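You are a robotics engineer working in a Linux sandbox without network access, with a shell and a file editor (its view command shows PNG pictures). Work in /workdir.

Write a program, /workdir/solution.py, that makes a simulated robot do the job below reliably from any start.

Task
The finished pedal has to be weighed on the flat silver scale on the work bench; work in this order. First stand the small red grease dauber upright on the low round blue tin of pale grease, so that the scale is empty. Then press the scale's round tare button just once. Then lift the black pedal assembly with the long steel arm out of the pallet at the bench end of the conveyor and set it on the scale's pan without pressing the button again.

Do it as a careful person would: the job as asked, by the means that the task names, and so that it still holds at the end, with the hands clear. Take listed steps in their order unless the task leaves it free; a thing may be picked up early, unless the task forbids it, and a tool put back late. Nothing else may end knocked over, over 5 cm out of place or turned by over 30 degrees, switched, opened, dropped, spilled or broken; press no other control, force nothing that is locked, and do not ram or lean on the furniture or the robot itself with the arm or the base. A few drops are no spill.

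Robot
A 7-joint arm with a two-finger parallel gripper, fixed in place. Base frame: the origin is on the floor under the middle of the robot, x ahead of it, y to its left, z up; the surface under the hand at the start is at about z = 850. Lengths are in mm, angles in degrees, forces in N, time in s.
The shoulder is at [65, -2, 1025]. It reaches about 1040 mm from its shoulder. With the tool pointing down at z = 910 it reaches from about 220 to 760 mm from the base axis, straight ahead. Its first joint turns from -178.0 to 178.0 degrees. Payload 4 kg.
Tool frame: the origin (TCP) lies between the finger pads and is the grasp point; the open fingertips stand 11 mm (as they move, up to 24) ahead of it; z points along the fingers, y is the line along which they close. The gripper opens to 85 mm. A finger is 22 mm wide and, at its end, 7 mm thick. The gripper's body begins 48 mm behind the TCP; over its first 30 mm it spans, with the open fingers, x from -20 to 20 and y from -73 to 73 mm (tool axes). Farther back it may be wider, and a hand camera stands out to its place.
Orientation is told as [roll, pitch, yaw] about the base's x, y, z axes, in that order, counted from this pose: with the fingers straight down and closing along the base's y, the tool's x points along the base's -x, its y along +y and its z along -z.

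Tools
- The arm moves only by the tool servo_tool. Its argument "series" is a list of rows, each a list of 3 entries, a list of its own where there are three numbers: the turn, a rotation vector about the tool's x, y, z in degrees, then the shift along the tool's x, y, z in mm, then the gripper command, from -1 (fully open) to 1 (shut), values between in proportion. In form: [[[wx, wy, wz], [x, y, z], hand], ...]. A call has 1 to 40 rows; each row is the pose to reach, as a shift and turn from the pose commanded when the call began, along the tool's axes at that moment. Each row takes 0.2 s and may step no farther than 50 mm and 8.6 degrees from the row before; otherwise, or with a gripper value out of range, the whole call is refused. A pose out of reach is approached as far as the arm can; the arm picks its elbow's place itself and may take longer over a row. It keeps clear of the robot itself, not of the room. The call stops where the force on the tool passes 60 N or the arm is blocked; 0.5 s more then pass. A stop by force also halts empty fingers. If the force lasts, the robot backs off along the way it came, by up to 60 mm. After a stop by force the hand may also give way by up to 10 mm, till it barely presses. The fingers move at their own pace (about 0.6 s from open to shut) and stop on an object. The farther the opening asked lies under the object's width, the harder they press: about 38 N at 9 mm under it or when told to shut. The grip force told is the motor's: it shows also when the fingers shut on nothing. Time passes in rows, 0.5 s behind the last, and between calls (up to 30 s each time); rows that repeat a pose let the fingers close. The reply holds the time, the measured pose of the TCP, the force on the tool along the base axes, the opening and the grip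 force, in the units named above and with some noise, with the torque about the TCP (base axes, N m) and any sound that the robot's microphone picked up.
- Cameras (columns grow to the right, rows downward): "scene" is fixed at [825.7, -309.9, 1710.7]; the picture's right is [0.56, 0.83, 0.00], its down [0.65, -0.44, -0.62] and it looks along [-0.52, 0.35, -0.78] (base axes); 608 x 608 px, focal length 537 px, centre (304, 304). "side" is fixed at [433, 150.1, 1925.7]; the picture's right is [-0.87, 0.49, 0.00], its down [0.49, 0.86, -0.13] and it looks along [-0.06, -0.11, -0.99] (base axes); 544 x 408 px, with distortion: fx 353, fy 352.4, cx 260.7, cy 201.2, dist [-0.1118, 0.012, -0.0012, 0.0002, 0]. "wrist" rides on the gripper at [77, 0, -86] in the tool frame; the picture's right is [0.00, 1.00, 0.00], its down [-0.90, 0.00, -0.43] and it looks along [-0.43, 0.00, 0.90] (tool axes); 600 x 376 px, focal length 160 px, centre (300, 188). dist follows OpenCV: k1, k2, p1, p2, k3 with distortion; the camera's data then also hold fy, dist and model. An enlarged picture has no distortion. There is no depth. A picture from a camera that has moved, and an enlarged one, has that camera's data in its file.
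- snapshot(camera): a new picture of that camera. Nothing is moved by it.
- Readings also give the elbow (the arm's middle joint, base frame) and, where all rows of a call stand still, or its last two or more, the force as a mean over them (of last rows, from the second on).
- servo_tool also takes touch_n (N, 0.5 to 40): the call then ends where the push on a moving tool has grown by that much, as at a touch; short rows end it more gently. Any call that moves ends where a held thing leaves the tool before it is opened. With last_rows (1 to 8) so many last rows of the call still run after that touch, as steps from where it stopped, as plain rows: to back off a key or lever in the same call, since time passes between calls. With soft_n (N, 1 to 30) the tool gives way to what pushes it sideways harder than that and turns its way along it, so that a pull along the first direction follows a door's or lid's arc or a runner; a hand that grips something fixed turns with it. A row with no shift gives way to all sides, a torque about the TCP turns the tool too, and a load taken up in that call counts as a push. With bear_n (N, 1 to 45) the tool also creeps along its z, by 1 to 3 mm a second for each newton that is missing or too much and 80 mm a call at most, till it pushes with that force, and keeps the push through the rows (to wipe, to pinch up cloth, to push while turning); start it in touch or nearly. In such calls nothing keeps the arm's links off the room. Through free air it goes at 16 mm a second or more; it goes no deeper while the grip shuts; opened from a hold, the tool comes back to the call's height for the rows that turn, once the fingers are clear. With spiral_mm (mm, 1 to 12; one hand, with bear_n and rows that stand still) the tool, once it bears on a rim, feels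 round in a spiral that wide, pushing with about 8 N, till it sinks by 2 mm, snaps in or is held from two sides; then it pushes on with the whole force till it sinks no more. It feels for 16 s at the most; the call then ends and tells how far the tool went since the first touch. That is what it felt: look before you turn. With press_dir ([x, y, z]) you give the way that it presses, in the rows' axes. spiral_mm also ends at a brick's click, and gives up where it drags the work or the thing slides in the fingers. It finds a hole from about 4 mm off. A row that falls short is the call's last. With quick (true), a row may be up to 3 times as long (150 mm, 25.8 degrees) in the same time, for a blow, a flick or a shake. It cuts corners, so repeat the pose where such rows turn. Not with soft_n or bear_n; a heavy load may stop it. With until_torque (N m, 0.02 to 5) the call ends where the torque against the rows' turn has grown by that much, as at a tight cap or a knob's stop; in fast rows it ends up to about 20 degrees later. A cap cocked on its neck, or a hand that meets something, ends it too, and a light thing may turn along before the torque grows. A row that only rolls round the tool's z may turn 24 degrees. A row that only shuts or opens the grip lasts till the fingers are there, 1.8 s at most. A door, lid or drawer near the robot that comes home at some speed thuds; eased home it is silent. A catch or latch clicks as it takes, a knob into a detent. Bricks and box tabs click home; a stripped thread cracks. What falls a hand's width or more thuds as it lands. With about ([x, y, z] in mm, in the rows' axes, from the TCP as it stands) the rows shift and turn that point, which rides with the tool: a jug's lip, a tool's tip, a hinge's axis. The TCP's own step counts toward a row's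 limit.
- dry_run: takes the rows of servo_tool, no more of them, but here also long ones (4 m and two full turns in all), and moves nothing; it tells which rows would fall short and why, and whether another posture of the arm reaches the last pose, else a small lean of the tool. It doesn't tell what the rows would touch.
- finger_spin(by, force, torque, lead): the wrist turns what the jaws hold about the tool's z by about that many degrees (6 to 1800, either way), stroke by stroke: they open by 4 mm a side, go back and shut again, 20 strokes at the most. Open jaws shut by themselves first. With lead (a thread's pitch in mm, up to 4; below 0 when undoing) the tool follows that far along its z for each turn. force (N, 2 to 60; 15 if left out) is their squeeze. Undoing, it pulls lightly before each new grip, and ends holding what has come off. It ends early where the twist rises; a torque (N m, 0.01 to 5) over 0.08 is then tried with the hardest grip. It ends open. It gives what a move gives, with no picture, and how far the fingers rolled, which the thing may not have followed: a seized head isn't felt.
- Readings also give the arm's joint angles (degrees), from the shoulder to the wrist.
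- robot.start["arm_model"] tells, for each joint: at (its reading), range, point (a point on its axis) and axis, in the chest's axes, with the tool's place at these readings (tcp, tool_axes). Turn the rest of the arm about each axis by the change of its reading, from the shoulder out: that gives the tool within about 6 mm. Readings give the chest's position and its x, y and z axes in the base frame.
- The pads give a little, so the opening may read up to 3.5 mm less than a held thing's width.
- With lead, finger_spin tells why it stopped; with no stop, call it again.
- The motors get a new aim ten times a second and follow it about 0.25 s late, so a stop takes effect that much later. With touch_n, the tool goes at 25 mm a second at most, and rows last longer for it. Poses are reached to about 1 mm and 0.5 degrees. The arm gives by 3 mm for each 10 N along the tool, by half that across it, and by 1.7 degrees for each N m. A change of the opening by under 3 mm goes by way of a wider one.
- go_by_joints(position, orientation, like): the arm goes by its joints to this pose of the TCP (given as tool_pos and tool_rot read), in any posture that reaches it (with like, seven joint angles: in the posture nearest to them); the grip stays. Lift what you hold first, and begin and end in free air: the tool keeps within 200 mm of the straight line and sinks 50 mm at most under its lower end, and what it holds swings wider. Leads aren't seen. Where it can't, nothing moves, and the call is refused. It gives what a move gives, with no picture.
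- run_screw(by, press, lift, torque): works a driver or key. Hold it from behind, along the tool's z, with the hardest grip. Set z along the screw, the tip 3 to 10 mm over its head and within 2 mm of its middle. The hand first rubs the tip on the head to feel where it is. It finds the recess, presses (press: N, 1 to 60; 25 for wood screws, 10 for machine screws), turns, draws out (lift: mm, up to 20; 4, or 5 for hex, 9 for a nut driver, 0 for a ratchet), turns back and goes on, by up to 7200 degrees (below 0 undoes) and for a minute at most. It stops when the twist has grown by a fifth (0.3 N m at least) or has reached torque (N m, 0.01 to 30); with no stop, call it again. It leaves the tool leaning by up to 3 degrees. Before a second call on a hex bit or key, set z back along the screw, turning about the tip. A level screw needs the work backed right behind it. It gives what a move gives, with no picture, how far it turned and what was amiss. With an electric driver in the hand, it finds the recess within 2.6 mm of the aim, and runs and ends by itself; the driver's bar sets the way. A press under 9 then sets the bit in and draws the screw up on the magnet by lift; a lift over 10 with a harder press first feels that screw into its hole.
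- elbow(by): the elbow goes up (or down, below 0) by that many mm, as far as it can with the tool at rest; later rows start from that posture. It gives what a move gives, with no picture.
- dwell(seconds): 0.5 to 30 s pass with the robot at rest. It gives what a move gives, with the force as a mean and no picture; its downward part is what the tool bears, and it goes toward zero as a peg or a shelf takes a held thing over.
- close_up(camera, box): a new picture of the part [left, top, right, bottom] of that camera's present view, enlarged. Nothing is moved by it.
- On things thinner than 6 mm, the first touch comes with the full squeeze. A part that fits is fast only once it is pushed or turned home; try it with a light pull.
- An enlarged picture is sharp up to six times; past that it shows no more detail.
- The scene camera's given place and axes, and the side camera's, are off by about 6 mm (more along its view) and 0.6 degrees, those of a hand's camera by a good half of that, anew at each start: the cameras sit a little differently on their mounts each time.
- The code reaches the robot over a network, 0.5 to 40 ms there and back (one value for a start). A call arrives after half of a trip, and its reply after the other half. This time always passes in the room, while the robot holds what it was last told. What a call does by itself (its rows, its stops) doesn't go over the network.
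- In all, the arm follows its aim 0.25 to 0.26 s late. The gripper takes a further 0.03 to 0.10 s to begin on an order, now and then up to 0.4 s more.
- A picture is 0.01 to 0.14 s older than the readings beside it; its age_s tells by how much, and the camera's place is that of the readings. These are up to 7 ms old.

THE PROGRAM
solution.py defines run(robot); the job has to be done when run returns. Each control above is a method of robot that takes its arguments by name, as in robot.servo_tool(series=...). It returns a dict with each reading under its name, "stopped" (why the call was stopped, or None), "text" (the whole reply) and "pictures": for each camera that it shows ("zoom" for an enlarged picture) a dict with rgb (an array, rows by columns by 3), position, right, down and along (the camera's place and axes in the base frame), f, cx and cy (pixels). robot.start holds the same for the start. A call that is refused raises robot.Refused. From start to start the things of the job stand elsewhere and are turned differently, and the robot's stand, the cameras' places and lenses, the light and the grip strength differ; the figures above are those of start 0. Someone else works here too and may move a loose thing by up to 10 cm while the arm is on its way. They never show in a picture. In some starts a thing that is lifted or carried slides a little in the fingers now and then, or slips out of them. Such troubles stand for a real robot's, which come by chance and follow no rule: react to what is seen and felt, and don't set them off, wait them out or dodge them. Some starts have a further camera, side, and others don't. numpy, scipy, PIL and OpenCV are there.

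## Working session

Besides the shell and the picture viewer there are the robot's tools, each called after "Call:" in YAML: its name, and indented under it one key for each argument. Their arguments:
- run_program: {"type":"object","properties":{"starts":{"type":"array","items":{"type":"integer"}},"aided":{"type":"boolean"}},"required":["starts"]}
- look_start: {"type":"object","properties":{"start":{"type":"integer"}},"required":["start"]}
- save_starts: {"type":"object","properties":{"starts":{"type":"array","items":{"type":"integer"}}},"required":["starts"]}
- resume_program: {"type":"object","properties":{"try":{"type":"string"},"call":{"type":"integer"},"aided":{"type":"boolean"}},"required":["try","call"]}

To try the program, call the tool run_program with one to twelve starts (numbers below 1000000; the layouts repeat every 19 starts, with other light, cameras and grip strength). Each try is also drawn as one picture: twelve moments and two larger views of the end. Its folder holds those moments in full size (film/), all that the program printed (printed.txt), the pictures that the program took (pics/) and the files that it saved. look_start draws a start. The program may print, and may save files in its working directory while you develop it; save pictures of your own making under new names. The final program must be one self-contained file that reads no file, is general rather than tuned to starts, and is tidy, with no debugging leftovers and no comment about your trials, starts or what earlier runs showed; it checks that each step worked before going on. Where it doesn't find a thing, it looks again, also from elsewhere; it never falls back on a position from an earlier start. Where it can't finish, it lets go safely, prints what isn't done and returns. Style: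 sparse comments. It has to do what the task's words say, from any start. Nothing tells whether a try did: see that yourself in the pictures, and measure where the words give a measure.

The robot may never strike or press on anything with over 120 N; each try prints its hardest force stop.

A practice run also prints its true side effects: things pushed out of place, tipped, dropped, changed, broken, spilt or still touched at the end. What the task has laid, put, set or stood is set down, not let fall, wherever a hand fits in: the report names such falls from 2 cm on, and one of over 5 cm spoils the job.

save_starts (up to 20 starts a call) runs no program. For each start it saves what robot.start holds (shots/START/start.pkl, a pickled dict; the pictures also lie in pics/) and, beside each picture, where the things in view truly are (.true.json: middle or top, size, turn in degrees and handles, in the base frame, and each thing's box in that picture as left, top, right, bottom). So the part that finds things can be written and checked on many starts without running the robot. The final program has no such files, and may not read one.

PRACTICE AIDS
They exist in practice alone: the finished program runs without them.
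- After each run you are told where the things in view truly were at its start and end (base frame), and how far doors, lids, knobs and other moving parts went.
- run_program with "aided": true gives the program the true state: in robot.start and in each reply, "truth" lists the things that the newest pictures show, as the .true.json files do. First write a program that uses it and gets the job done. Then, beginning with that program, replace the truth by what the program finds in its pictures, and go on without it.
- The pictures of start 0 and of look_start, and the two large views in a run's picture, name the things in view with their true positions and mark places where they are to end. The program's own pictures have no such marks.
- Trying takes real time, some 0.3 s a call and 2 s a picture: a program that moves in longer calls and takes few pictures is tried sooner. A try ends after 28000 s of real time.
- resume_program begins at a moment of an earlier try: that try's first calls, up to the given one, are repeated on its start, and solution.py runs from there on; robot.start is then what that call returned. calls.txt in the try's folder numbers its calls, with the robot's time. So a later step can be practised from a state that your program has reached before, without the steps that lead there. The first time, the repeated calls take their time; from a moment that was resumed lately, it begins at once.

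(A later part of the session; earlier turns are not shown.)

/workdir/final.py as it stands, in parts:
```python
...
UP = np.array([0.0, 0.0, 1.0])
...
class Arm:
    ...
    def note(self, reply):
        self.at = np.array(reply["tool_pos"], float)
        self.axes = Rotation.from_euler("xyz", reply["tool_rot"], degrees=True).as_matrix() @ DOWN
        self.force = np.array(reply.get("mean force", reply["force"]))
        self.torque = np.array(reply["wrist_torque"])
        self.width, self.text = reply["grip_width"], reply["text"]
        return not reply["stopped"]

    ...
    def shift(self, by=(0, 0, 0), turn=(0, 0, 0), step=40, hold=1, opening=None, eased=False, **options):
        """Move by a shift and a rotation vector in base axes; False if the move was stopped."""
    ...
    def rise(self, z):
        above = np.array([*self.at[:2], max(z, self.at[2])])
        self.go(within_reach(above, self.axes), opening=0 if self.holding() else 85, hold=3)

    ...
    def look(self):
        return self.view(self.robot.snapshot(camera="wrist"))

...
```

View /workdir/runs/062_start126/film.png

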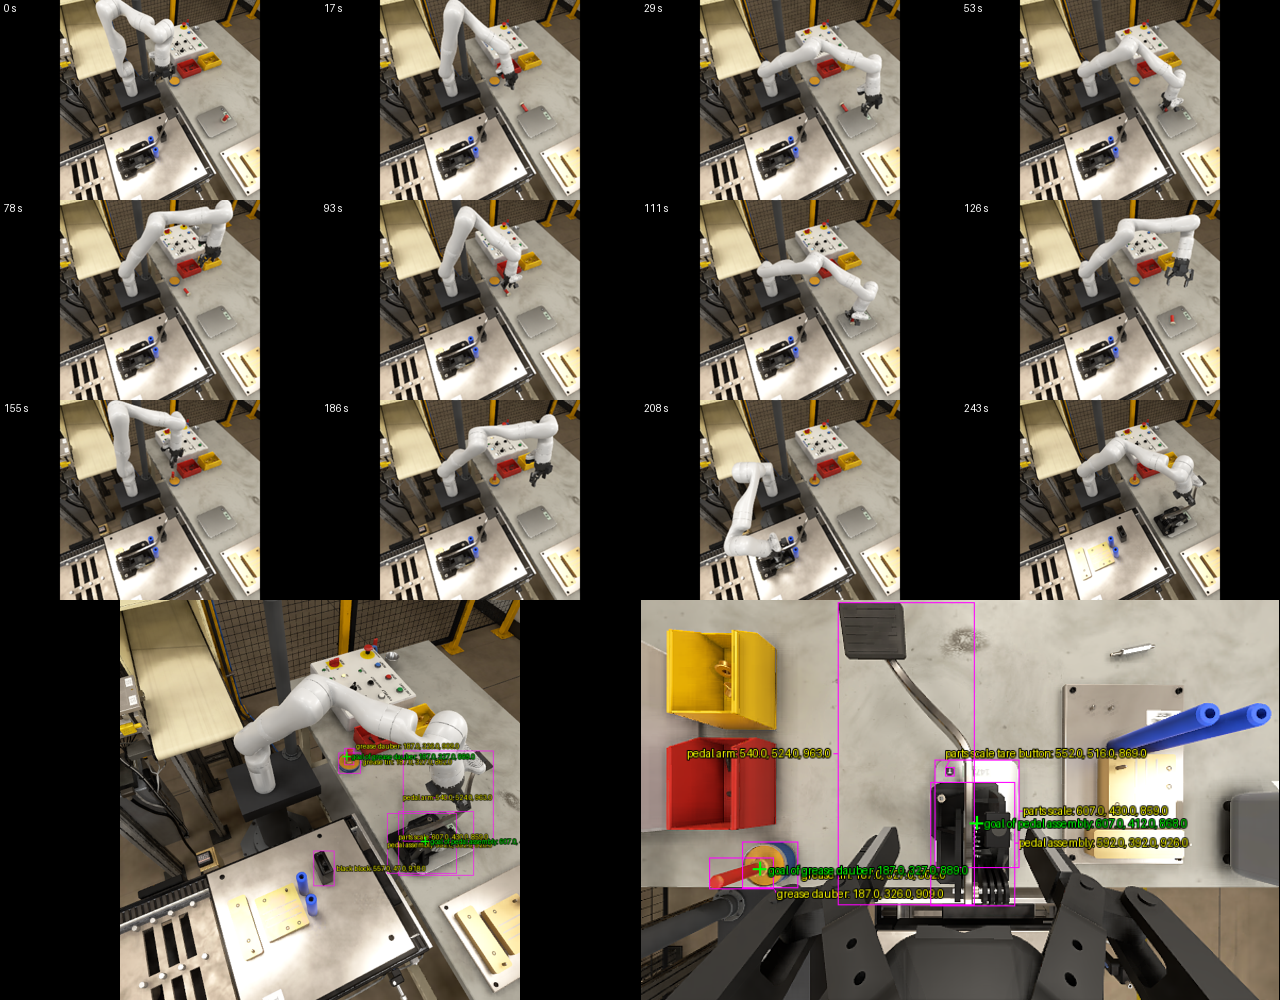

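```bash
cd /workdir && ls runs/062_start126/film runs/062_start126/pics | head -100; cat strip.py; python strip.py runs/062_start127 s127.png; sed -n 40,96p runs/062_start127/calls.txt | tr '\n' ';'
```

```text
runs/062_start126/film:
00_0s.png
01_17s.png
02_29s.png
03_53s.png
04_78s.png
05_93s.png
06_111s.png
07_126s.png
08_155s.png
09_186s.png
10_208s.png
11_243s.png

runs/062_start126/pics:
000_scene.json
000_scene.png
000_side.json
000_side.png
000_wrist.json
000_wrist.png
003_wrist.json
003_wrist.png
004_zoom.json
004_zoom.png
005_wrist.json
005_wrist.png
006_zoom.json
006_zoom.png
007_wrist.json
007_wrist.png
008_zoom.json
008_zoom.png
011_wrist.json
011_wrist.png
012_zoom.json
012_zoom.png
014_wrist.json
014_wrist.png
015_zoom.json
015_zoom.png
017_wrist.json
017_wrist.png
025_wrist.json
025_wrist.png
029_wrist.json
029_wrist.png
030_zoom.json
030_zoom.png
031_wrist.json
031_wrist.png
032_zoom.json
032_zoom.png
035_wrist.json
035_wrist.png
036_zoom.json
036_zoom.png
041_wrist.json
041_wrist.png
042_zoom.json
042_zoom.png
045_wrist.json
045_wrist.png
046_zoom.json
046_zoom.png
058_wrist.json
058_wrist.png
061_wrist.json
061_wrist.png
062_zoom.json
062_zoom.png
068_wrist.json
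068_wrist.png
069_zoom.json
069_zoom.png
072_wrist.json
072_wrist.png
073_zoom.json
073_zoom.png
087_wrist.json
087_wrist.png
088_zoom.json
088_zoom.png
094_wrist.json
094_wrist.png
095_zoom.json
095_zoom.png
097_wrist.json
097_wrist.png
098_zoom.json
098_zoom.png
109_wrist.json
109_wrist.png
110_zoom.json
110_zoom.png
111_wrist.json
111_wrist.png
112_zoom.json
112_zoom.png
115_wrist.json
import glob,json,cv2,numpy as np,sys
d=sys.argv[1]; ims=[]
for f in sorted(glob.glob(d+'/pics/*_wrist.png'))[1:]:
    j=json.load(open(f[:-3]+'json')); p=j['position']
    if p[1]>150: continue
    im=cv2.imread(f)[40:300,170:430].copy(); cv2.putText(im,'%s z%d'%(f.split('/')[-1][:3],p[2]-110),(5,20),0,0.6,(0,255,255),2); ims.append(im)
while len(ims)%6: ims.append(ims[0]*0)
cv2.imwrite(sys.argv[2],np.vstack([np.hstack(ims[i:i+6]) for i in range(0,len(ims),6)]))
40 38.9 s servo_tool;41 43.2 s go_by_joints;42 43.2 s snapshot;43 44.7 s servo_tool;44 44.8 s snapshot;45 46.7 s servo_tool;46 49.4 s servo_tool;47 51.9 s servo_tool;48 53.3 s servo_tool;49 55.0 s servo_tool;50 57.1 s servo_tool;51 59.4 s servo_tool;52 59.5 s snapshot;53 61.4 s servo_tool;54 62.8 s servo_tool;55 64.1 s servo_tool;56 65.4 s servo_tool;57 67.5 s servo_tool;58 67.5 s snapshot;59 70.0 s servo_tool;60 72.0 s servo_tool;61 73.8 s servo_tool;62 75.5 s servo_tool;63 75.5 s snapshot;64 76.9 s servo_tool;65 76.9 s snapshot;66 78.8 s servo_tool;67 81.3 s servo_tool;68 83.7 s servo_tool;69 84.8 s servo_tool;70 86.5 s servo_tool;71 88.5 s servo_tool;72 90.8 s servo_tool;73 90.9 s snapshot;74 92.9 s servo_tool;75 94.2 s servo_tool;76 96.3 s servo_tool;77 97.6 s servo_tool;78 97.6 s snapshot;79 99.8 s servo_tool;80 99.8 s snapshot;81 103.4 s servo_tool;82 103.4 s snapshot;83 107.8 s servo_tool;84 111.7 s servo_tool;85 111.7 s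 snapshot;86 111.8 s close_up;87 111.8 s snapshot;88 114.2 s servo_tool;89 118.6 s servo_tool;90 120.1 s servo_tool;91 121.2 s servo_tool;92 123.7 s servo_tool;93 125.2 s servo_tool;94 125.2 s snapshot;95 126.2 s snapshot;96 126.2 s close_up;
```

View /workdir/runs/062_start127/film.png

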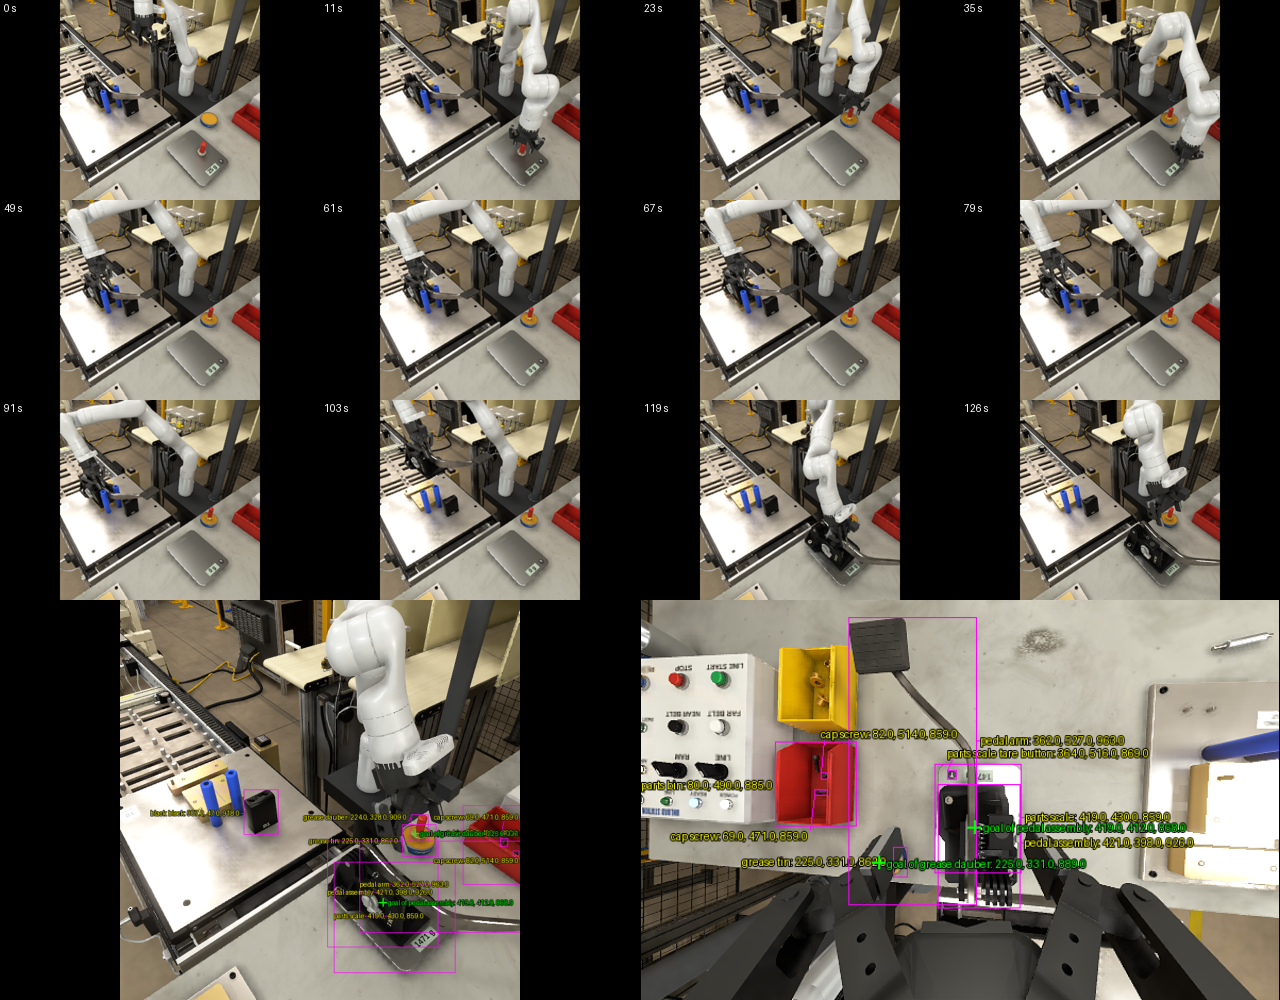

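```bash
cd /workdir && python - <<'E'
import cv2,numpy as np,glob
d='runs/062_start126/pics/'
ims=[]
for n in ['017','025','045','058','072','087']:
    im=cv2.imread(d+n+'_wrist.png'); cv2.putText(im,n,(5,25),0,0.8,(0,255,255),2); ims.append(im)
cv2.imwrite('s126.png',np.vstack([np.hstack(ims[i:i+2]) for i in (0,2,4)]))
E
ls runs/062_start126; ls runs/062_start127
```

```text
calls.txt
film
film.png
pics
printed.txt
solution.py
calls.txt
film
film.png
pics
printed.txt
solution.py
```

View /workdir/s127.png

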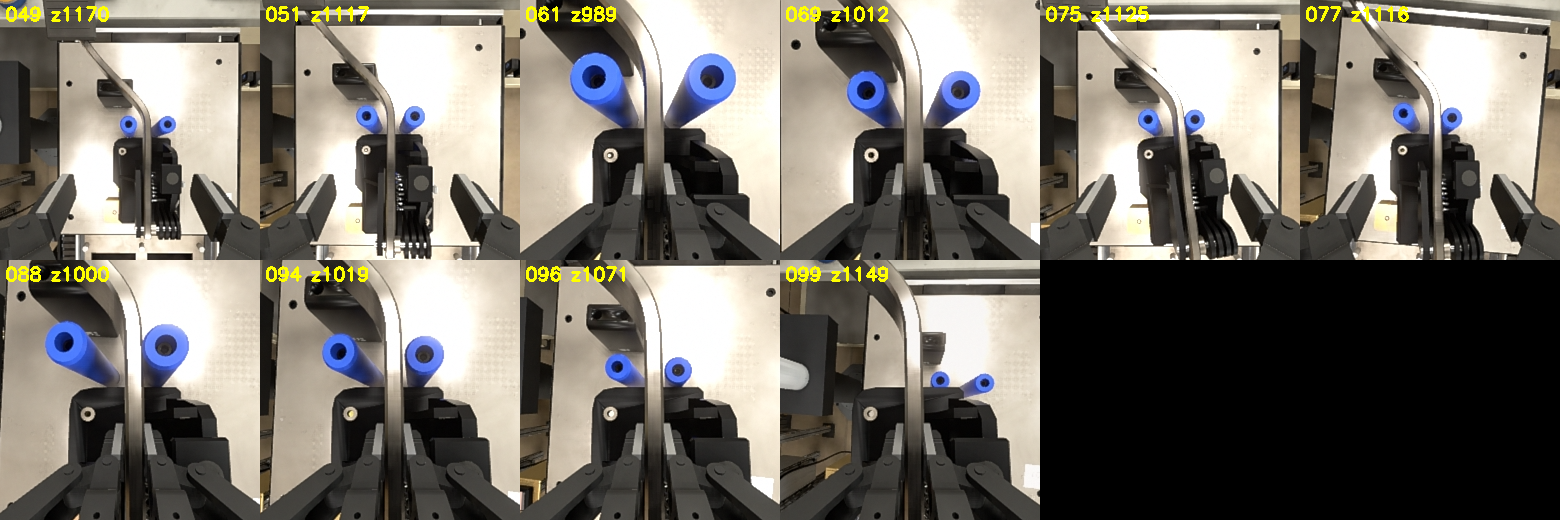

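View /workdir/s126.png

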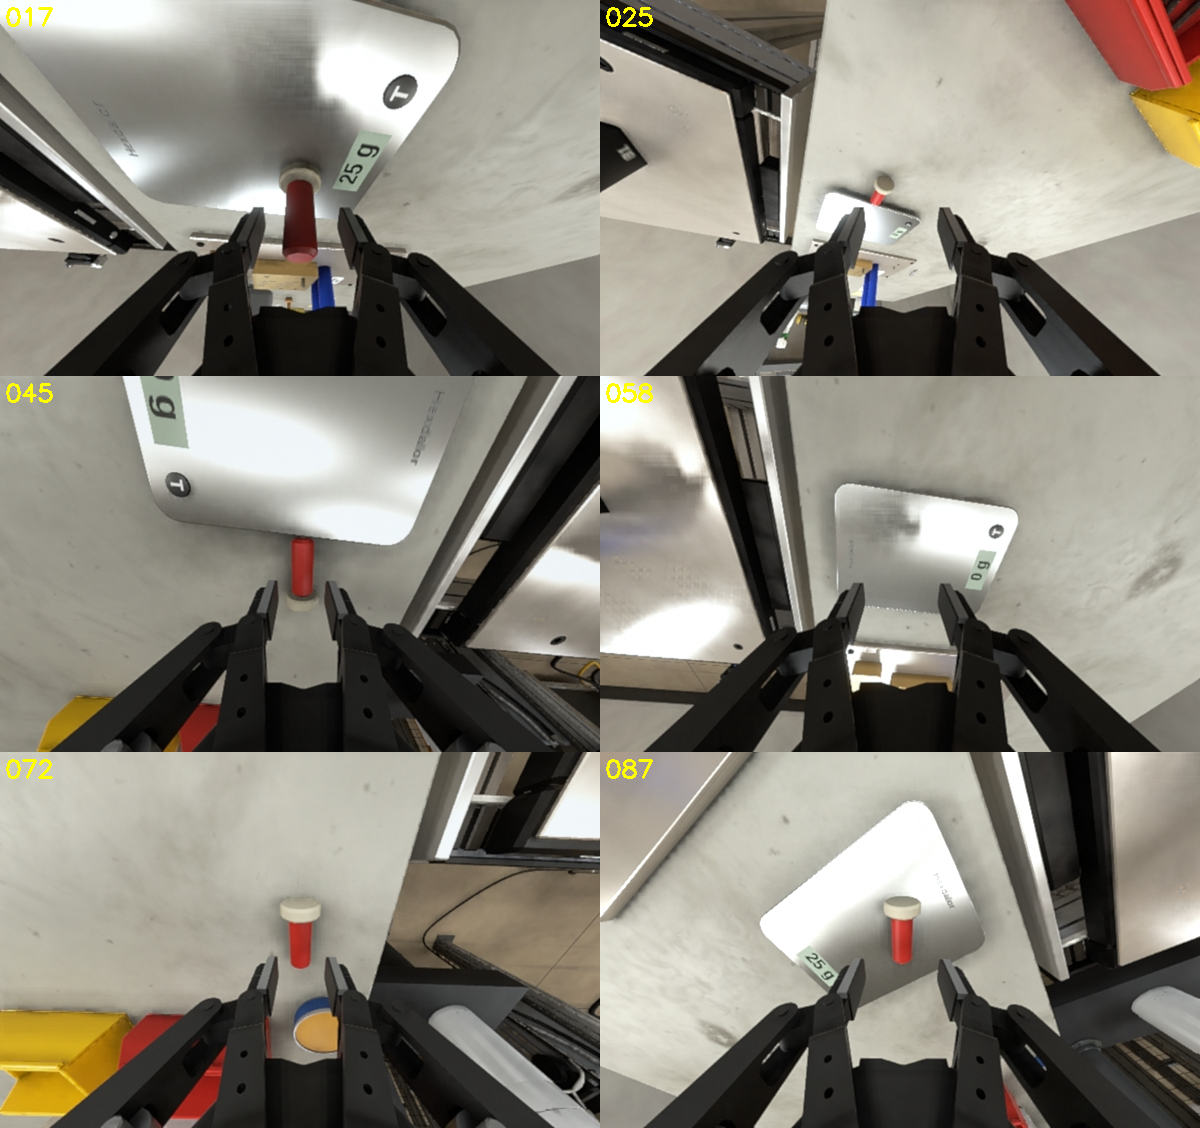

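```bash
cd /workdir && cat > probe.py <<'E'


def run(robot):
    arm = Arm(robot)
    arm.opening = 0
    def log(tag):
        print(tag, arm.at.round(1), arm.width, arm.text.replace("\n", " | ")[:420])
    log("start")
    arm.look()
    arm.shift(30 * UP, step=10); log("lift"); arm.look()
    arm.rise(1140); log("rise"); arm.look()
    for k in range(4):
        arm.note(robot.dwell(seconds=2)); log("dwell")
    arm.look()
E
cat final.py probe.py > solution.py
```

```text
(no output)
```

Call:
resume_program:
  try: "062_start126"
  call: 41

```text
start 126: the program ran to its end; ended at 66 s after 10 calls; force stops 0; side effects: dauber tipped; picture: runs/063_start126/film.png
truly, at the start (base frame, mm): grease dauber middle [627.0, 471.0, 903.0], turned 44.0 degrees; grease tin middle [187.0, 327.0, 862.0], turned -16.0 degrees; parts scale tare button middle [552.0, 516.0, 869.0], slid to -0.0 (shut 0.0, open 2.0); pedal assembly middle [625.0, -148.0, 955.0], turned 180.0 degrees; parts scale pan top [607.0, 412.0, 868.0], turned 180.0 degrees; pedal arm middle [572.0, -16.0, 992.0], turned to -0.0 degrees (shut 0.0, open 13.0); black block middle [557.0, 47.0, 918.0], turned 180.0 degrees
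truly, at the end (base frame, mm): grease dauber middle [465.0, 489.0, 865.0], turned 69.0 degrees; grease tin middle [187.0, 327.0, 862.0], turned -16.0 degrees; parts scale tare button middle [552.0, 516.0, 869.0], slid to -0.0 (shut 0.0, open 2.0); pedal assembly middle [625.0, -148.0, 955.0], turned 180.0 degrees; parts scale pan top [607.0, 412.0, 868.0], turned 180.0 degrees; parts scale middle [607.0, 430.0, 859.0], turned 180.0 degrees; black block middle [557.0, 47.0, 918.0], turned 180.0 degrees; parts bin middle [130.0, 490.0, 885.0], turned 180.0 degrees; pedal arm middle [572.0, -16.0, 992.0], turned to -0.0 degrees (shut 0.0, open 13.0); cap screw middle [143.0, 529.0, 859.0], turned -70.0 degrees
truly, parts that move: parts scale tare button slides from 0 (shut) to 2 (open) mm: -0 at the start, -0 to -0 on the way, -0 at the end; pedal arm turns from 0 (shut) to 13 (open) degrees: -0 at the start, -0 to -0 on the way, -0 at the end; line direction switch turns from -40 (shut) to 40 (open) degrees: -40 at the start, -40 to -40 on the way, -40 at the end
] | grip_width: 0.2 | finger_force: 23.4 | joint angles: [43.9, 45.2, 1.1, 64.4, -0.7, 70.5, -37.2] | elbow: [278.8, 203.9, 1324.0] | joints allow a turn about the tool's z of: [160.0, -240.0] | chest position: [-0.2, -0.1, 1024.8] | chest axes: [[1.0, 0.0, 0.0], [0.0, 1.0, 0.0], [0.0,
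rise [ 457.1  377.7 1141.8] 85.1 t: 56.2 | tool_pos: [457.1, 377.7, 1141.8] | tool_rot: [0.2, 0.0, -174.3] | force: [-0.1, 0.4, -0.6] | mean force: [-0.14, -0.08, 0.51] | wrist_torque: [0.01, -0.01, 0.0] | grip_width: 85.1 | finger_force: 0.0 | joint angles: [44.0, 35.7, 1.2, 38.6, -0.6, 105.8, -37.4] | elbow: [241.7, 169.0, 1365.6] | joints allow a turn about the tool's z of: [150.0, -230.0] | chest position: [-0.2, -0.1, 1024.8] | chest axes: [[1.
dwell [ 457.1  377.7 1141.7] 85.1 t: 58.7 | tool_pos: [457.1, 377.7, 1141.7] | tool_rot: [0.2, 0.0, -174.3] | force: [-0.1, 0.3, -0.8] | mean force: [-0.02, 0.03, -0.07] | wrist_torque: [0.01, 0.03, 0.0] | grip_width: 85.1 | finger_force: 0.1 | joint angles: [44.0, 35.7, 1.2, 38.6, -0.6, 105.8, -37.4] | elbow: [241.7, 169.0, 1365.6] | chest position: [-0.2, -0.1, 1024.8] | chest axes: [[1.0, 0.0, 0.0], [0.0, 1.0, 0.0], [0.0, 0.0, 1.0]]
dwell [ 457.1  377.7 1141.7] 85.1 t: 61.2 | tool_pos: [457.1, 377.7, 1141.7] | tool_rot: [0.2, 0.0, -174.3] | force: [0.0, 0.4, -1.0] | mean force: [-0.07, -0.01, 0.01] | wrist_torque: [0.0, 0.02, -0.01] | grip_width: 85.1 | finger_force: 0.1 | joint angles: [44.0, 35.7, 1.2, 38.6, -0.6, 105.8, -37.4] | elbow: [241.7, 169.0, 1365.6] | chest position: [-0.2, -0.1, 1024.8] | chest axes: [[1.0, 0.0, 0.0], [0.0, 1.0, 0.0], [0.0, 0.0, 1.0]]
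dwell [ 457.1  377.7 1141.7] 85.1 t: 63.8 | tool_pos: [457.1, 377.7, 1141.7] | tool_rot: [0.2, 0.0, -174.3] | force: [0.6, -0.2, 0.1] | mean force: [0.02, 0.04, 0.1] | wrist_torque: [0.01, 0.01, 0.01] | grip_width: 85.1 | finger_force: 0.1 | joint angles: [44.0, 35.7, 1.2, 38.6, -0.6, 105.8, -37.4] | elbow: [241.7, 169.0, 1365.6] | chest position: [-0.2, -0.1, 1024.8] | chest axes: [[1.0, 0.0, 0.0], [0.0, 1.0, 0.0], [0.0, 0.0, 1.0]]
dwell [ 457.1  377.7 1141.7] 85.1 t: 66.3 | tool_pos: [457.1, 377.7, 1141.7] | tool_rot: [0.2, 0.0, -174.3] | force: [1.3, -0.8, 0.3] | mean force: [-0.14, -0.05, -0.17] | wrist_torque: [-0.02, -0.02, 0.0] | grip_width: 85.1 | finger_force: 0.0 | joint angles: [44.0, 35.7, 1.2, 38.6, -0.6, 105.8, -37.4] | elbow: [241.7, 169.0, 1365.6] | chest position: [-0.2, -0.1, 1024.8] | chest axes: [[1.0, 0.0, 0.0], [0.0, 1.0, 0.0], [0.0, 0.0, 1.0]]
```

```bash
cd /workdir && cp final.py solution.py; head -3 runs/063_start126/printed.txt | cut -c1-500; ls runs/063_start126/pics; python - <<'E'
import cv2,numpy as np,glob
fs=sorted(glob.glob('runs/063_start126/pics/*_wrist.png'))
ims=[]
for f in fs[-4:]:
    im=cv2.imread(f); cv2.putText(im,f[-13:-10],(5,25),0,0.8,(0,255,255),2); ims.append(im)
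cv2.imwrite('s126b.png',np.vstack([np.hstack(ims[i:i+2]) for i in (0,2)]))
E
```

```text
start [491.2 409.9 874.6] 0.2 t: 52.4 | tool_pos: [491.2, 409.9, 874.6] | tool_rot: [0.1, 0.0, -174.3] | force: [0.8, 0.0, 0.3] | mean force: [0.06, 0.0, -0.08] | wrist_torque: [0.02, -0.01, 0.0] | grip_width: 0.2 | finger_force: 23.8 | joint angles: [44.0, 47.1, 1.0, 66.8, -0.7, 66.3, -37.2] | elbow: [285.4, 209.9, 1312.0] | joints allow a turn about the tool's z of: [160.0, -240.0] | chest position: [-0.2, -0.1, 1024.8] | chest axes: [[1.0, 0.0
lift [491.4 409.  906. ] 0.2 t: 53.8 | tool_pos: [491.4, 409.0, 906.0] | tool_rot: [0.1, 0.0, -174.3] | force: [-0.9, -0.4, 0.1] | wrist_torque: [-0.04, 0.01, 0.01] | grip_width: 0.2 | finger_force: 23.4 | joint angles: [43.9, 45.2, 1.1, 64.4, -0.7, 70.5, -37.2] | elbow: [278.8, 203.9, 1324.0] | joints allow a turn about the tool's z of: [160.0, -240.0] | chest position: [-0.2, -0.1, 1024.8] | chest axes: [[1.0, 0.0, 0.0], [0.0, 1.0, 0.0], [0.0,
rise [ 457.1  377.7 1141.8] 85.1 t: 56.2 | tool_pos: [457.1, 377.7, 1141.8] | tool_rot: [0.2, 0.0, -174.3] | force: [-0.1, 0.4, -0.6] | mean force: [-0.14, -0.08, 0.51] | wrist_torque: [0.01, -0.01, 0.0] | grip_width: 85.1 | finger_force: 0.0 | joint angles: [44.0, 35.7, 1.2, 38.6, -0.6, 105.8, -37.4] | elbow: [241.7, 169.0, 1365.6] | joints allow a turn about the tool's z of: [150.0, -230.0] | chest position: [-0.2, -0.1, 1024.8] | chest axes: [[1.
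051_wrist.json
051_wrist.png
053_wrist.json
053_wrist.png
055_wrist.json
055_wrist.png
062_wrist.json
062_wrist.png
```

View /workdir/s126b.png

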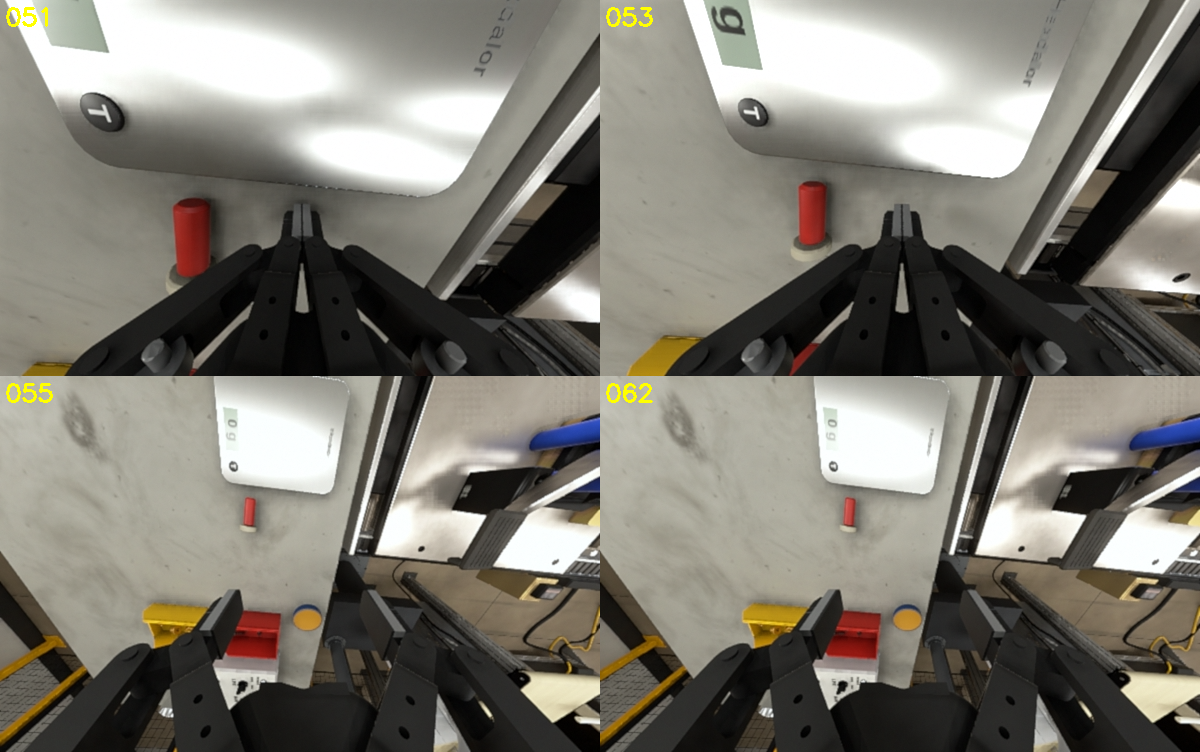

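```bash
cd /workdir && cat harness.py; cat rs.py; ls *.py; cat final.py harness.py > solution.py
```

```text
import pickle, sys, time
np.set_printoptions(precision=1, suppress=True, linewidth=220)
_run = run
def run(robot):
    L = open('log.txt', 'w', buffering=1); data = []; K = {'r': robot.start}; G = globals()
    names = dict(see_dauber='grease dauber', see_tin='grease tin', see_scale='parts scale tare button', see_pedal='pedal assembly')
    def who():
        f = sys._getframe(2); s = []
        while f:
            if f.f_code.co_name not in ('shift', 'go', 'call', 'run', '<lambda>', '<module>', 'w', 'look', 'zoom', 'view'): s.append(f.f_code.co_name)
            if f.f_code.co_name == 'run': break
            f = f.f_back
        return '<'.join(s[:2])
    class Proxy:
        start = robot.start; Refused = robot.Refused
        def __getattr__(self, name):
            def call(**kw):
                if 'SABOTAGE' in G: kw = G['SABOTAGE'](robot, name, who(), kw) or kw
                r = getattr(robot, name)(**kw)
                T = {t['name']: t for t in r.get('truth') or []}
                for n in names.values():
                    if n in T: K[n] = T[n]
                if name in ('snapshot', 'close_up'):
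                    data.append(dict(name=who(), pic=list(r['pictures'].values())[0], truth=r.get('truth'), p=np.array(K['r']['tool_pos']), w=K['r']['grip_width'],
                                     R=Rotation.from_euler('xyz', K['r']['tool_rot'], degrees=True).as_matrix() @ DOWN))
                else:
                    K['r'] = r
                    odd = [l[:48] for l in r['text'].split('\n') if l.startswith(('heard', 'stopped', 'out of'))]
                    rel = [(np.array(T[n]['centre']) - r['tool_pos'], T[n].get('tilt')) for n in ('grease dauber', 'pedal assembly') if n in T and 6 < r['grip_width'] < 26 and np.linalg.norm(np.array(T[n]['centre']) - r['tool_pos']) < 120]
                    print(who(), r['t'], np.array(r['tool_pos']), np.array(r.get('mean force', r['force'])), r['wrist_torque'], r['grip_width'], odd or '', 'J%s' % [round(j) for j in r['joint angles']] if name == 'go_by_joints' or odd else '', *('REL %s %s' % x for x in rel), file=L)
                return r
            return call
    def wrap(n):
        f = G[n]
        def w(*a):
            t0 = time.process_time(); r = f(*a); t = K.get(names[n])
            at = None if r is None else r.at if isinstance(r, Pose) else r
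            print('   ', n, len(data), at, '' if not isinstance(r, Pose) else 'yaw %.1f up %.2f' % (heading(r.axes[:, 0]), r.axes[2, 2]),
                  'ERR %s' % (at - t['centre'])[:2] if t and at is not None else t and t['centre'], '%.1fs' % (time.process_time() - t0), file=L)
            return r
        G[n] = w
    for n in names: wrap(n)
    _best = G['best']
    def best_(s):
        r = _best(s); n = sys._getframe(1).f_code.co_name
        print('       best', n, round(float(r[0]), 2), file=L); return r
    G['best'] = best_
    _sunk = G['sunk_by']
    def sunk_(*a):
        t0 = time.process_time(); r = _sunk(*a); print('SUNK', r, '%.2fs' % (time.process_time() - t0), file=L); return r
    G['sunk_by'] = sunk_
    _cal = G['calibrate']
    def cal(arm):
        _cal(arm); print('CAL', arm.camera_offset, arm.camera_tint * 100, file=L); data[0]['offset'] = arm.camera_offset
    G['calibrate'] = cal
    try: _run(Proxy())
    finally: pickle.dump(data, open('data.pkl', 'wb'))
import sys,glob,re
for d in sorted(glob.glob(f'runs/{sys.argv[1]}_*')):
    L=open(d+'/log.txt').read().split('\n')
    print('==',d,open(d+'/printed.txt').read().strip()[:200])
    o=[];prev=None
    for i,l in enumerate(L):
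        w=l.split()
        if not w: continue
        if w[0]=='CAL': o.append(l[:l.index(']')+1])
        elif w[0]=='SUNK': o.append('S'+w[1])
        elif w[0].startswith('see_'):
            sc=L[i-1].split()[-1] if 'best' in L[i-1] else ''
            m=re.search(r'ERR \[(.*?)\]',l)
            e=','.join('%.0f'%float(x) for x in m.group(1).split()) if m else 'NONE' if 'None' in l else '?'
            o.append(f"{w[0][4]}{sc}({e})")
        elif w[0]=='best' and w[1]=='follow_scale': o.append('f'+w[2])
        elif w[0]!='best':
            if re.search('left the|blocked|out of|thud|passed|crack',l): o.append('\n  !!'+l[:170]+'\n')
            m=re.search(r'REL \[(.*?)\] (\S+)',l)
            if m and w[0].startswith(('draw','carry','lift')):
                r=[float(x) for x in m.group(1).split()]
                if prev and prev[0]==('tin' in w[0]) and max(abs(a-b) for a,b in zip(r,prev[1]))>2.5: o.append(f"[slide {w[0][:9]} t={w[1]} {[round(x) for x in r]} tilt {m.group(2)}]")
                prev=('tin' in w[0],r)
    print(' '.join(o), 'draws',sum(l.startswith('draw') for l in L))
aided.py
aided2.py
aided3.py
audit.py
avg.py
base.py
base2.py
cols.py
core.py
dev.py
exp.py
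exp2.py
exp3.py
exp4.py
exp5.py
exp6.py
exp7.py
exp8.py
exp9.py
final.py
final_v1.py
final_v2.py
final_v3.py
final_v4.py
final_v5.py
final_v6.py
fitmodel.py
g.py
harness.py
lg.py
mont.py
probe.py
rep119.py
rescale.py
rs.py
sab1.py
sab2.py
scaleset.py
sl.py
solution.py
strip.py
summ.py
t.py
t2.py
t3.py
tq.py
tri.py
vd.py
```

Call:
run_program:
  starts: [126]
  aided: true

```text
start 126: the program ran to its end; ended at 102 s after 79 calls; force stops 0; side effects: none; picture: runs/064_start126/film.png
truly, at the start (base frame, mm): grease dauber middle [627.0, 471.0, 903.0], turned 44.0 degrees; grease tin middle [187.0, 327.0, 862.0], turned -16.0 degrees; parts scale tare button middle [552.0, 516.0, 869.0], slid to -0.0 (shut 0.0, open 2.0); pedal assembly middle [625.0, -148.0, 955.0], turned 180.0 degrees; parts scale pan top [607.0, 412.0, 868.0], turned 180.0 degrees; pedal arm middle [572.0, -16.0, 992.0], turned to -0.0 degrees (shut 0.0, open 13.0); black block middle [557.0, 47.0, 918.0], turned 180.0 degrees
truly, at the end (base frame, mm): grease dauber middle [186.0, 328.0, 909.0], turned 73.0 degrees; grease tin middle [187.0, 327.0, 862.0], turned -16.0 degrees; parts scale tare button middle [552.0, 516.0, 869.0], slid to -0.0 (shut 0.0, open 2.0); pedal assembly middle [593.0, 392.0, 926.0], turned -180.0 degrees; parts scale pan top [607.0, 412.0, 868.0], turned 180.0 degrees; pedal arm middle [540.0, 524.0, 963.0], turned to -0.0 degrees (shut 0.0, open 13.0); parts scale middle [607.0, 430.0, 859.0], turned 180.0 degrees; black block middle [557.0, 47.0, 918.0], turned 180.0 degrees
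truly, parts that move: parts scale tare button slides from 0 (shut) to 2 (open) mm: -0 at the start, -0 to 1.4 on the way, -0 at the end; pedal arm turns from 0 (shut) to 13 (open) degrees: -0 at the start, -0 to -0 on the way, -0 at the end; line direction switch turns from -40 (shut) to 40 (open) degrees: -40 at the start, -40 to -40 on the way, -40 at the end; far belt button slides from 0 (shut) to 4 (open) mm: -0 at the start, -0 to -0 on the way, -0 at the end; ram switch turns from -40 (shut) to 40 (open) degrees: -40 at the start, -40 to -40 on the way, -40 at the end
```

```bash
cd /workdir && cat sab1.py; grep -l lay_on_pan runs/*/log.txt | wc -l; for f in $(grep -l lay_on_pan runs/*/log.txt); do echo "== $f"; grep -E "lay_on_pan|rise<travel" $f | grep -E "lay_on_pan|REL" | sed -E 's/\[[^]]*\] \[[^]]*\] \[[^]]*\]//' | cut -c1-130; done | tail -70
```

```text
_S = dict(n=0)
def SABOTAGE(robot, name, who, kw):
    if name != 'servo_tool' or not who.startswith('carry_to_tin'): return
    _S['n'] += 1
    if _S['n'] != 2: return
    rng = np.random.default_rng(int(abs(sum(robot.start['tool_pos']) * 10)))
    a = Arm(robot); a.note(robot.dwell(seconds=0.5)); a.opening = 0
    p0, R0 = a.at.copy(), a.axes.copy()
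    far = p0 + R0 @ kw['series'][-1][1]
    frac = rng.choice([0.2, 0.35, 0.6, 0.7]); th = rng.uniform(-60, 240)
    a.go(p0 + frac * (far - p0)); a.let_go(DAUBER_RELEASE)
    top = a.at - 65 * UP + 15 * UP
    d = turned(th)[:, 0]
    a.go(top - 32 * d + 50 * UP, opening=0, hold=3); a.go(top - 32 * d + 14 * UP); a.go(top + 22 * d + 14 * UP, step=6)
    a.shift(50 * UP); a.go(np.array([*a.at[:2], p0[2] + 20]))
    print('sab', frac, round(th), top.round())
    return dict(series=[[[0, 0, 0], [0, 0, 0], 1]])
6
== runs/024_start0/log.txt
lay_on_pan<stand_dauber 62.0  22.0   REL [  6.   0. -15.] 60
rise<travel 64.3  22.0   REL [  5.6  -0.3 -14.8] 60
travel<lay_on_pan 75.2  21.3  J[39, 25, -2, 56, 1, 98, 150] REL [ -6.7  -0.8 -13.5] 60
travel<lay_on_pan 77.2  21.3   REL [ -6.9  -0.9 -13.3] 60
rise<travel 124.6  21.1 ['out of reach, approached as far as the arm can: '] J[26, 60, -23, 35, 3, 118, -30] REL [-18.4  -4.  -14.
rise<travel 138.8  21.1   REL [-15.5   2.9 -17.1] 5
rise<travel 142.7  21.1   REL [  7.9   1.  -22.4] 57
== runs/024_start1/log.txt
lay_on_pan<stand_dauber 78.3  21.4   REL [  2.3  -5.8 -14.3] 102
rise<travel 80.8  21.4   REL [  1.8  -6.5 -15.3] 97
travel<lay_on_pan 87.1  21.4  J[49, 33, -2, 45, -4, 102, 152] REL [  6.    3.1 -14.9] 97
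travel<lay_on_pan 89.0  21.4   REL [  6.1   3.5 -14.8] 98
rise<travel 118.4  21.2   REL [ 19.2   6.5 -11.6] 96
rise<travel 129.2  21.2   REL [-16.4  -0.5 -18.9] 5
rise<travel 133.3  21.2   REL [  9.3   2.  -23.5] 57
== runs/024_start12/log.txt
lay_on_pan<stand_dauber 114.6  21.3   REL [ 2.7 -1.5 -4.3] 115
rise<travel 117.1  21.3   REL [ 3.5 -1.8 -6.1] 111
travel<lay_on_pan 123.7  21.3  J[21, 40, -5, 39, -24, 95, 163] REL [ 2.8  4.6 -8.7] 106
travel<lay_on_pan 125.6  21.3   REL [ 2.6  5.3 -8.8] 104
rise<travel 160.4  21.1   REL [ 16.3   1.1 -11.6] 97
rise<travel 170.6  21.1   REL [-16.1  -0.1 -15.2] 4
rise<travel 174.8  21.1   REL [  6.    1.1 -20.8] 57
== runs/024_start15/log.txt
lay_on_pan<stand_dauber 66.4  21.9   REL [ 10.1   2.  -22.4] 115
rise<travel 68.7  21.9   REL [ 10.8   1.8 -22.4] 115
travel<lay_on_pan 75.0  21.9  J[35, 38, -3, 40, -22, 96, 162] REL [ -1.3  10.3 -21.8] 115
travel<lay_on_pan 76.9  21.9   REL [ -1.2  10.1 -22.4] 115
rise<travel 110.5  21.6   REL [ 17.6   5.6 -11.7] 97
rise<travel 118.6  21.6   REL [ -9.6   9.7 -17. ] 1
rise<travel 123.0  21.6   REL [  8.7   1.2 -20. ] 62
== runs/025_start10/log.txt
lay_on_pan<stand_dauber 72.1  21.3   REL [ 2.6  5.7 -9.5] 97
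rise<travel 74.4  21.2   REL [ 2.4  6.4 -9.4] 96
travel<lay_on_pan 77.3  21.2  J[36, 36, 1, 39, -1, 105, -29] REL [ 6.6  0.6 -9.2] 96
travel<lay_on_pan 79.4  20.4   REL [  6.6   0.9 -10.9] 92
== runs/025_start18/log.txt
lay_on_pan<stand_dauber 81.0  21.1   REL [ -0.2  -6.7 -11.2] 97
rise<travel 83.5  21.1   REL [ -0.3  -6.  -11.6] 97
travel<lay_on_pan 89.8  21.1  J[42, 36, -3, 39, 2, 106, 149] REL [  6.1   1.5 -11.1] 97
travel<lay_on_pan 91.7  21.1   REL [  6.5   0.9 -11.2] 97
```

```bash
cd /workdir && cp final.py solution.py && cmp solution.py runs/062_start122/solution.py && echo same
```

```text
same
```

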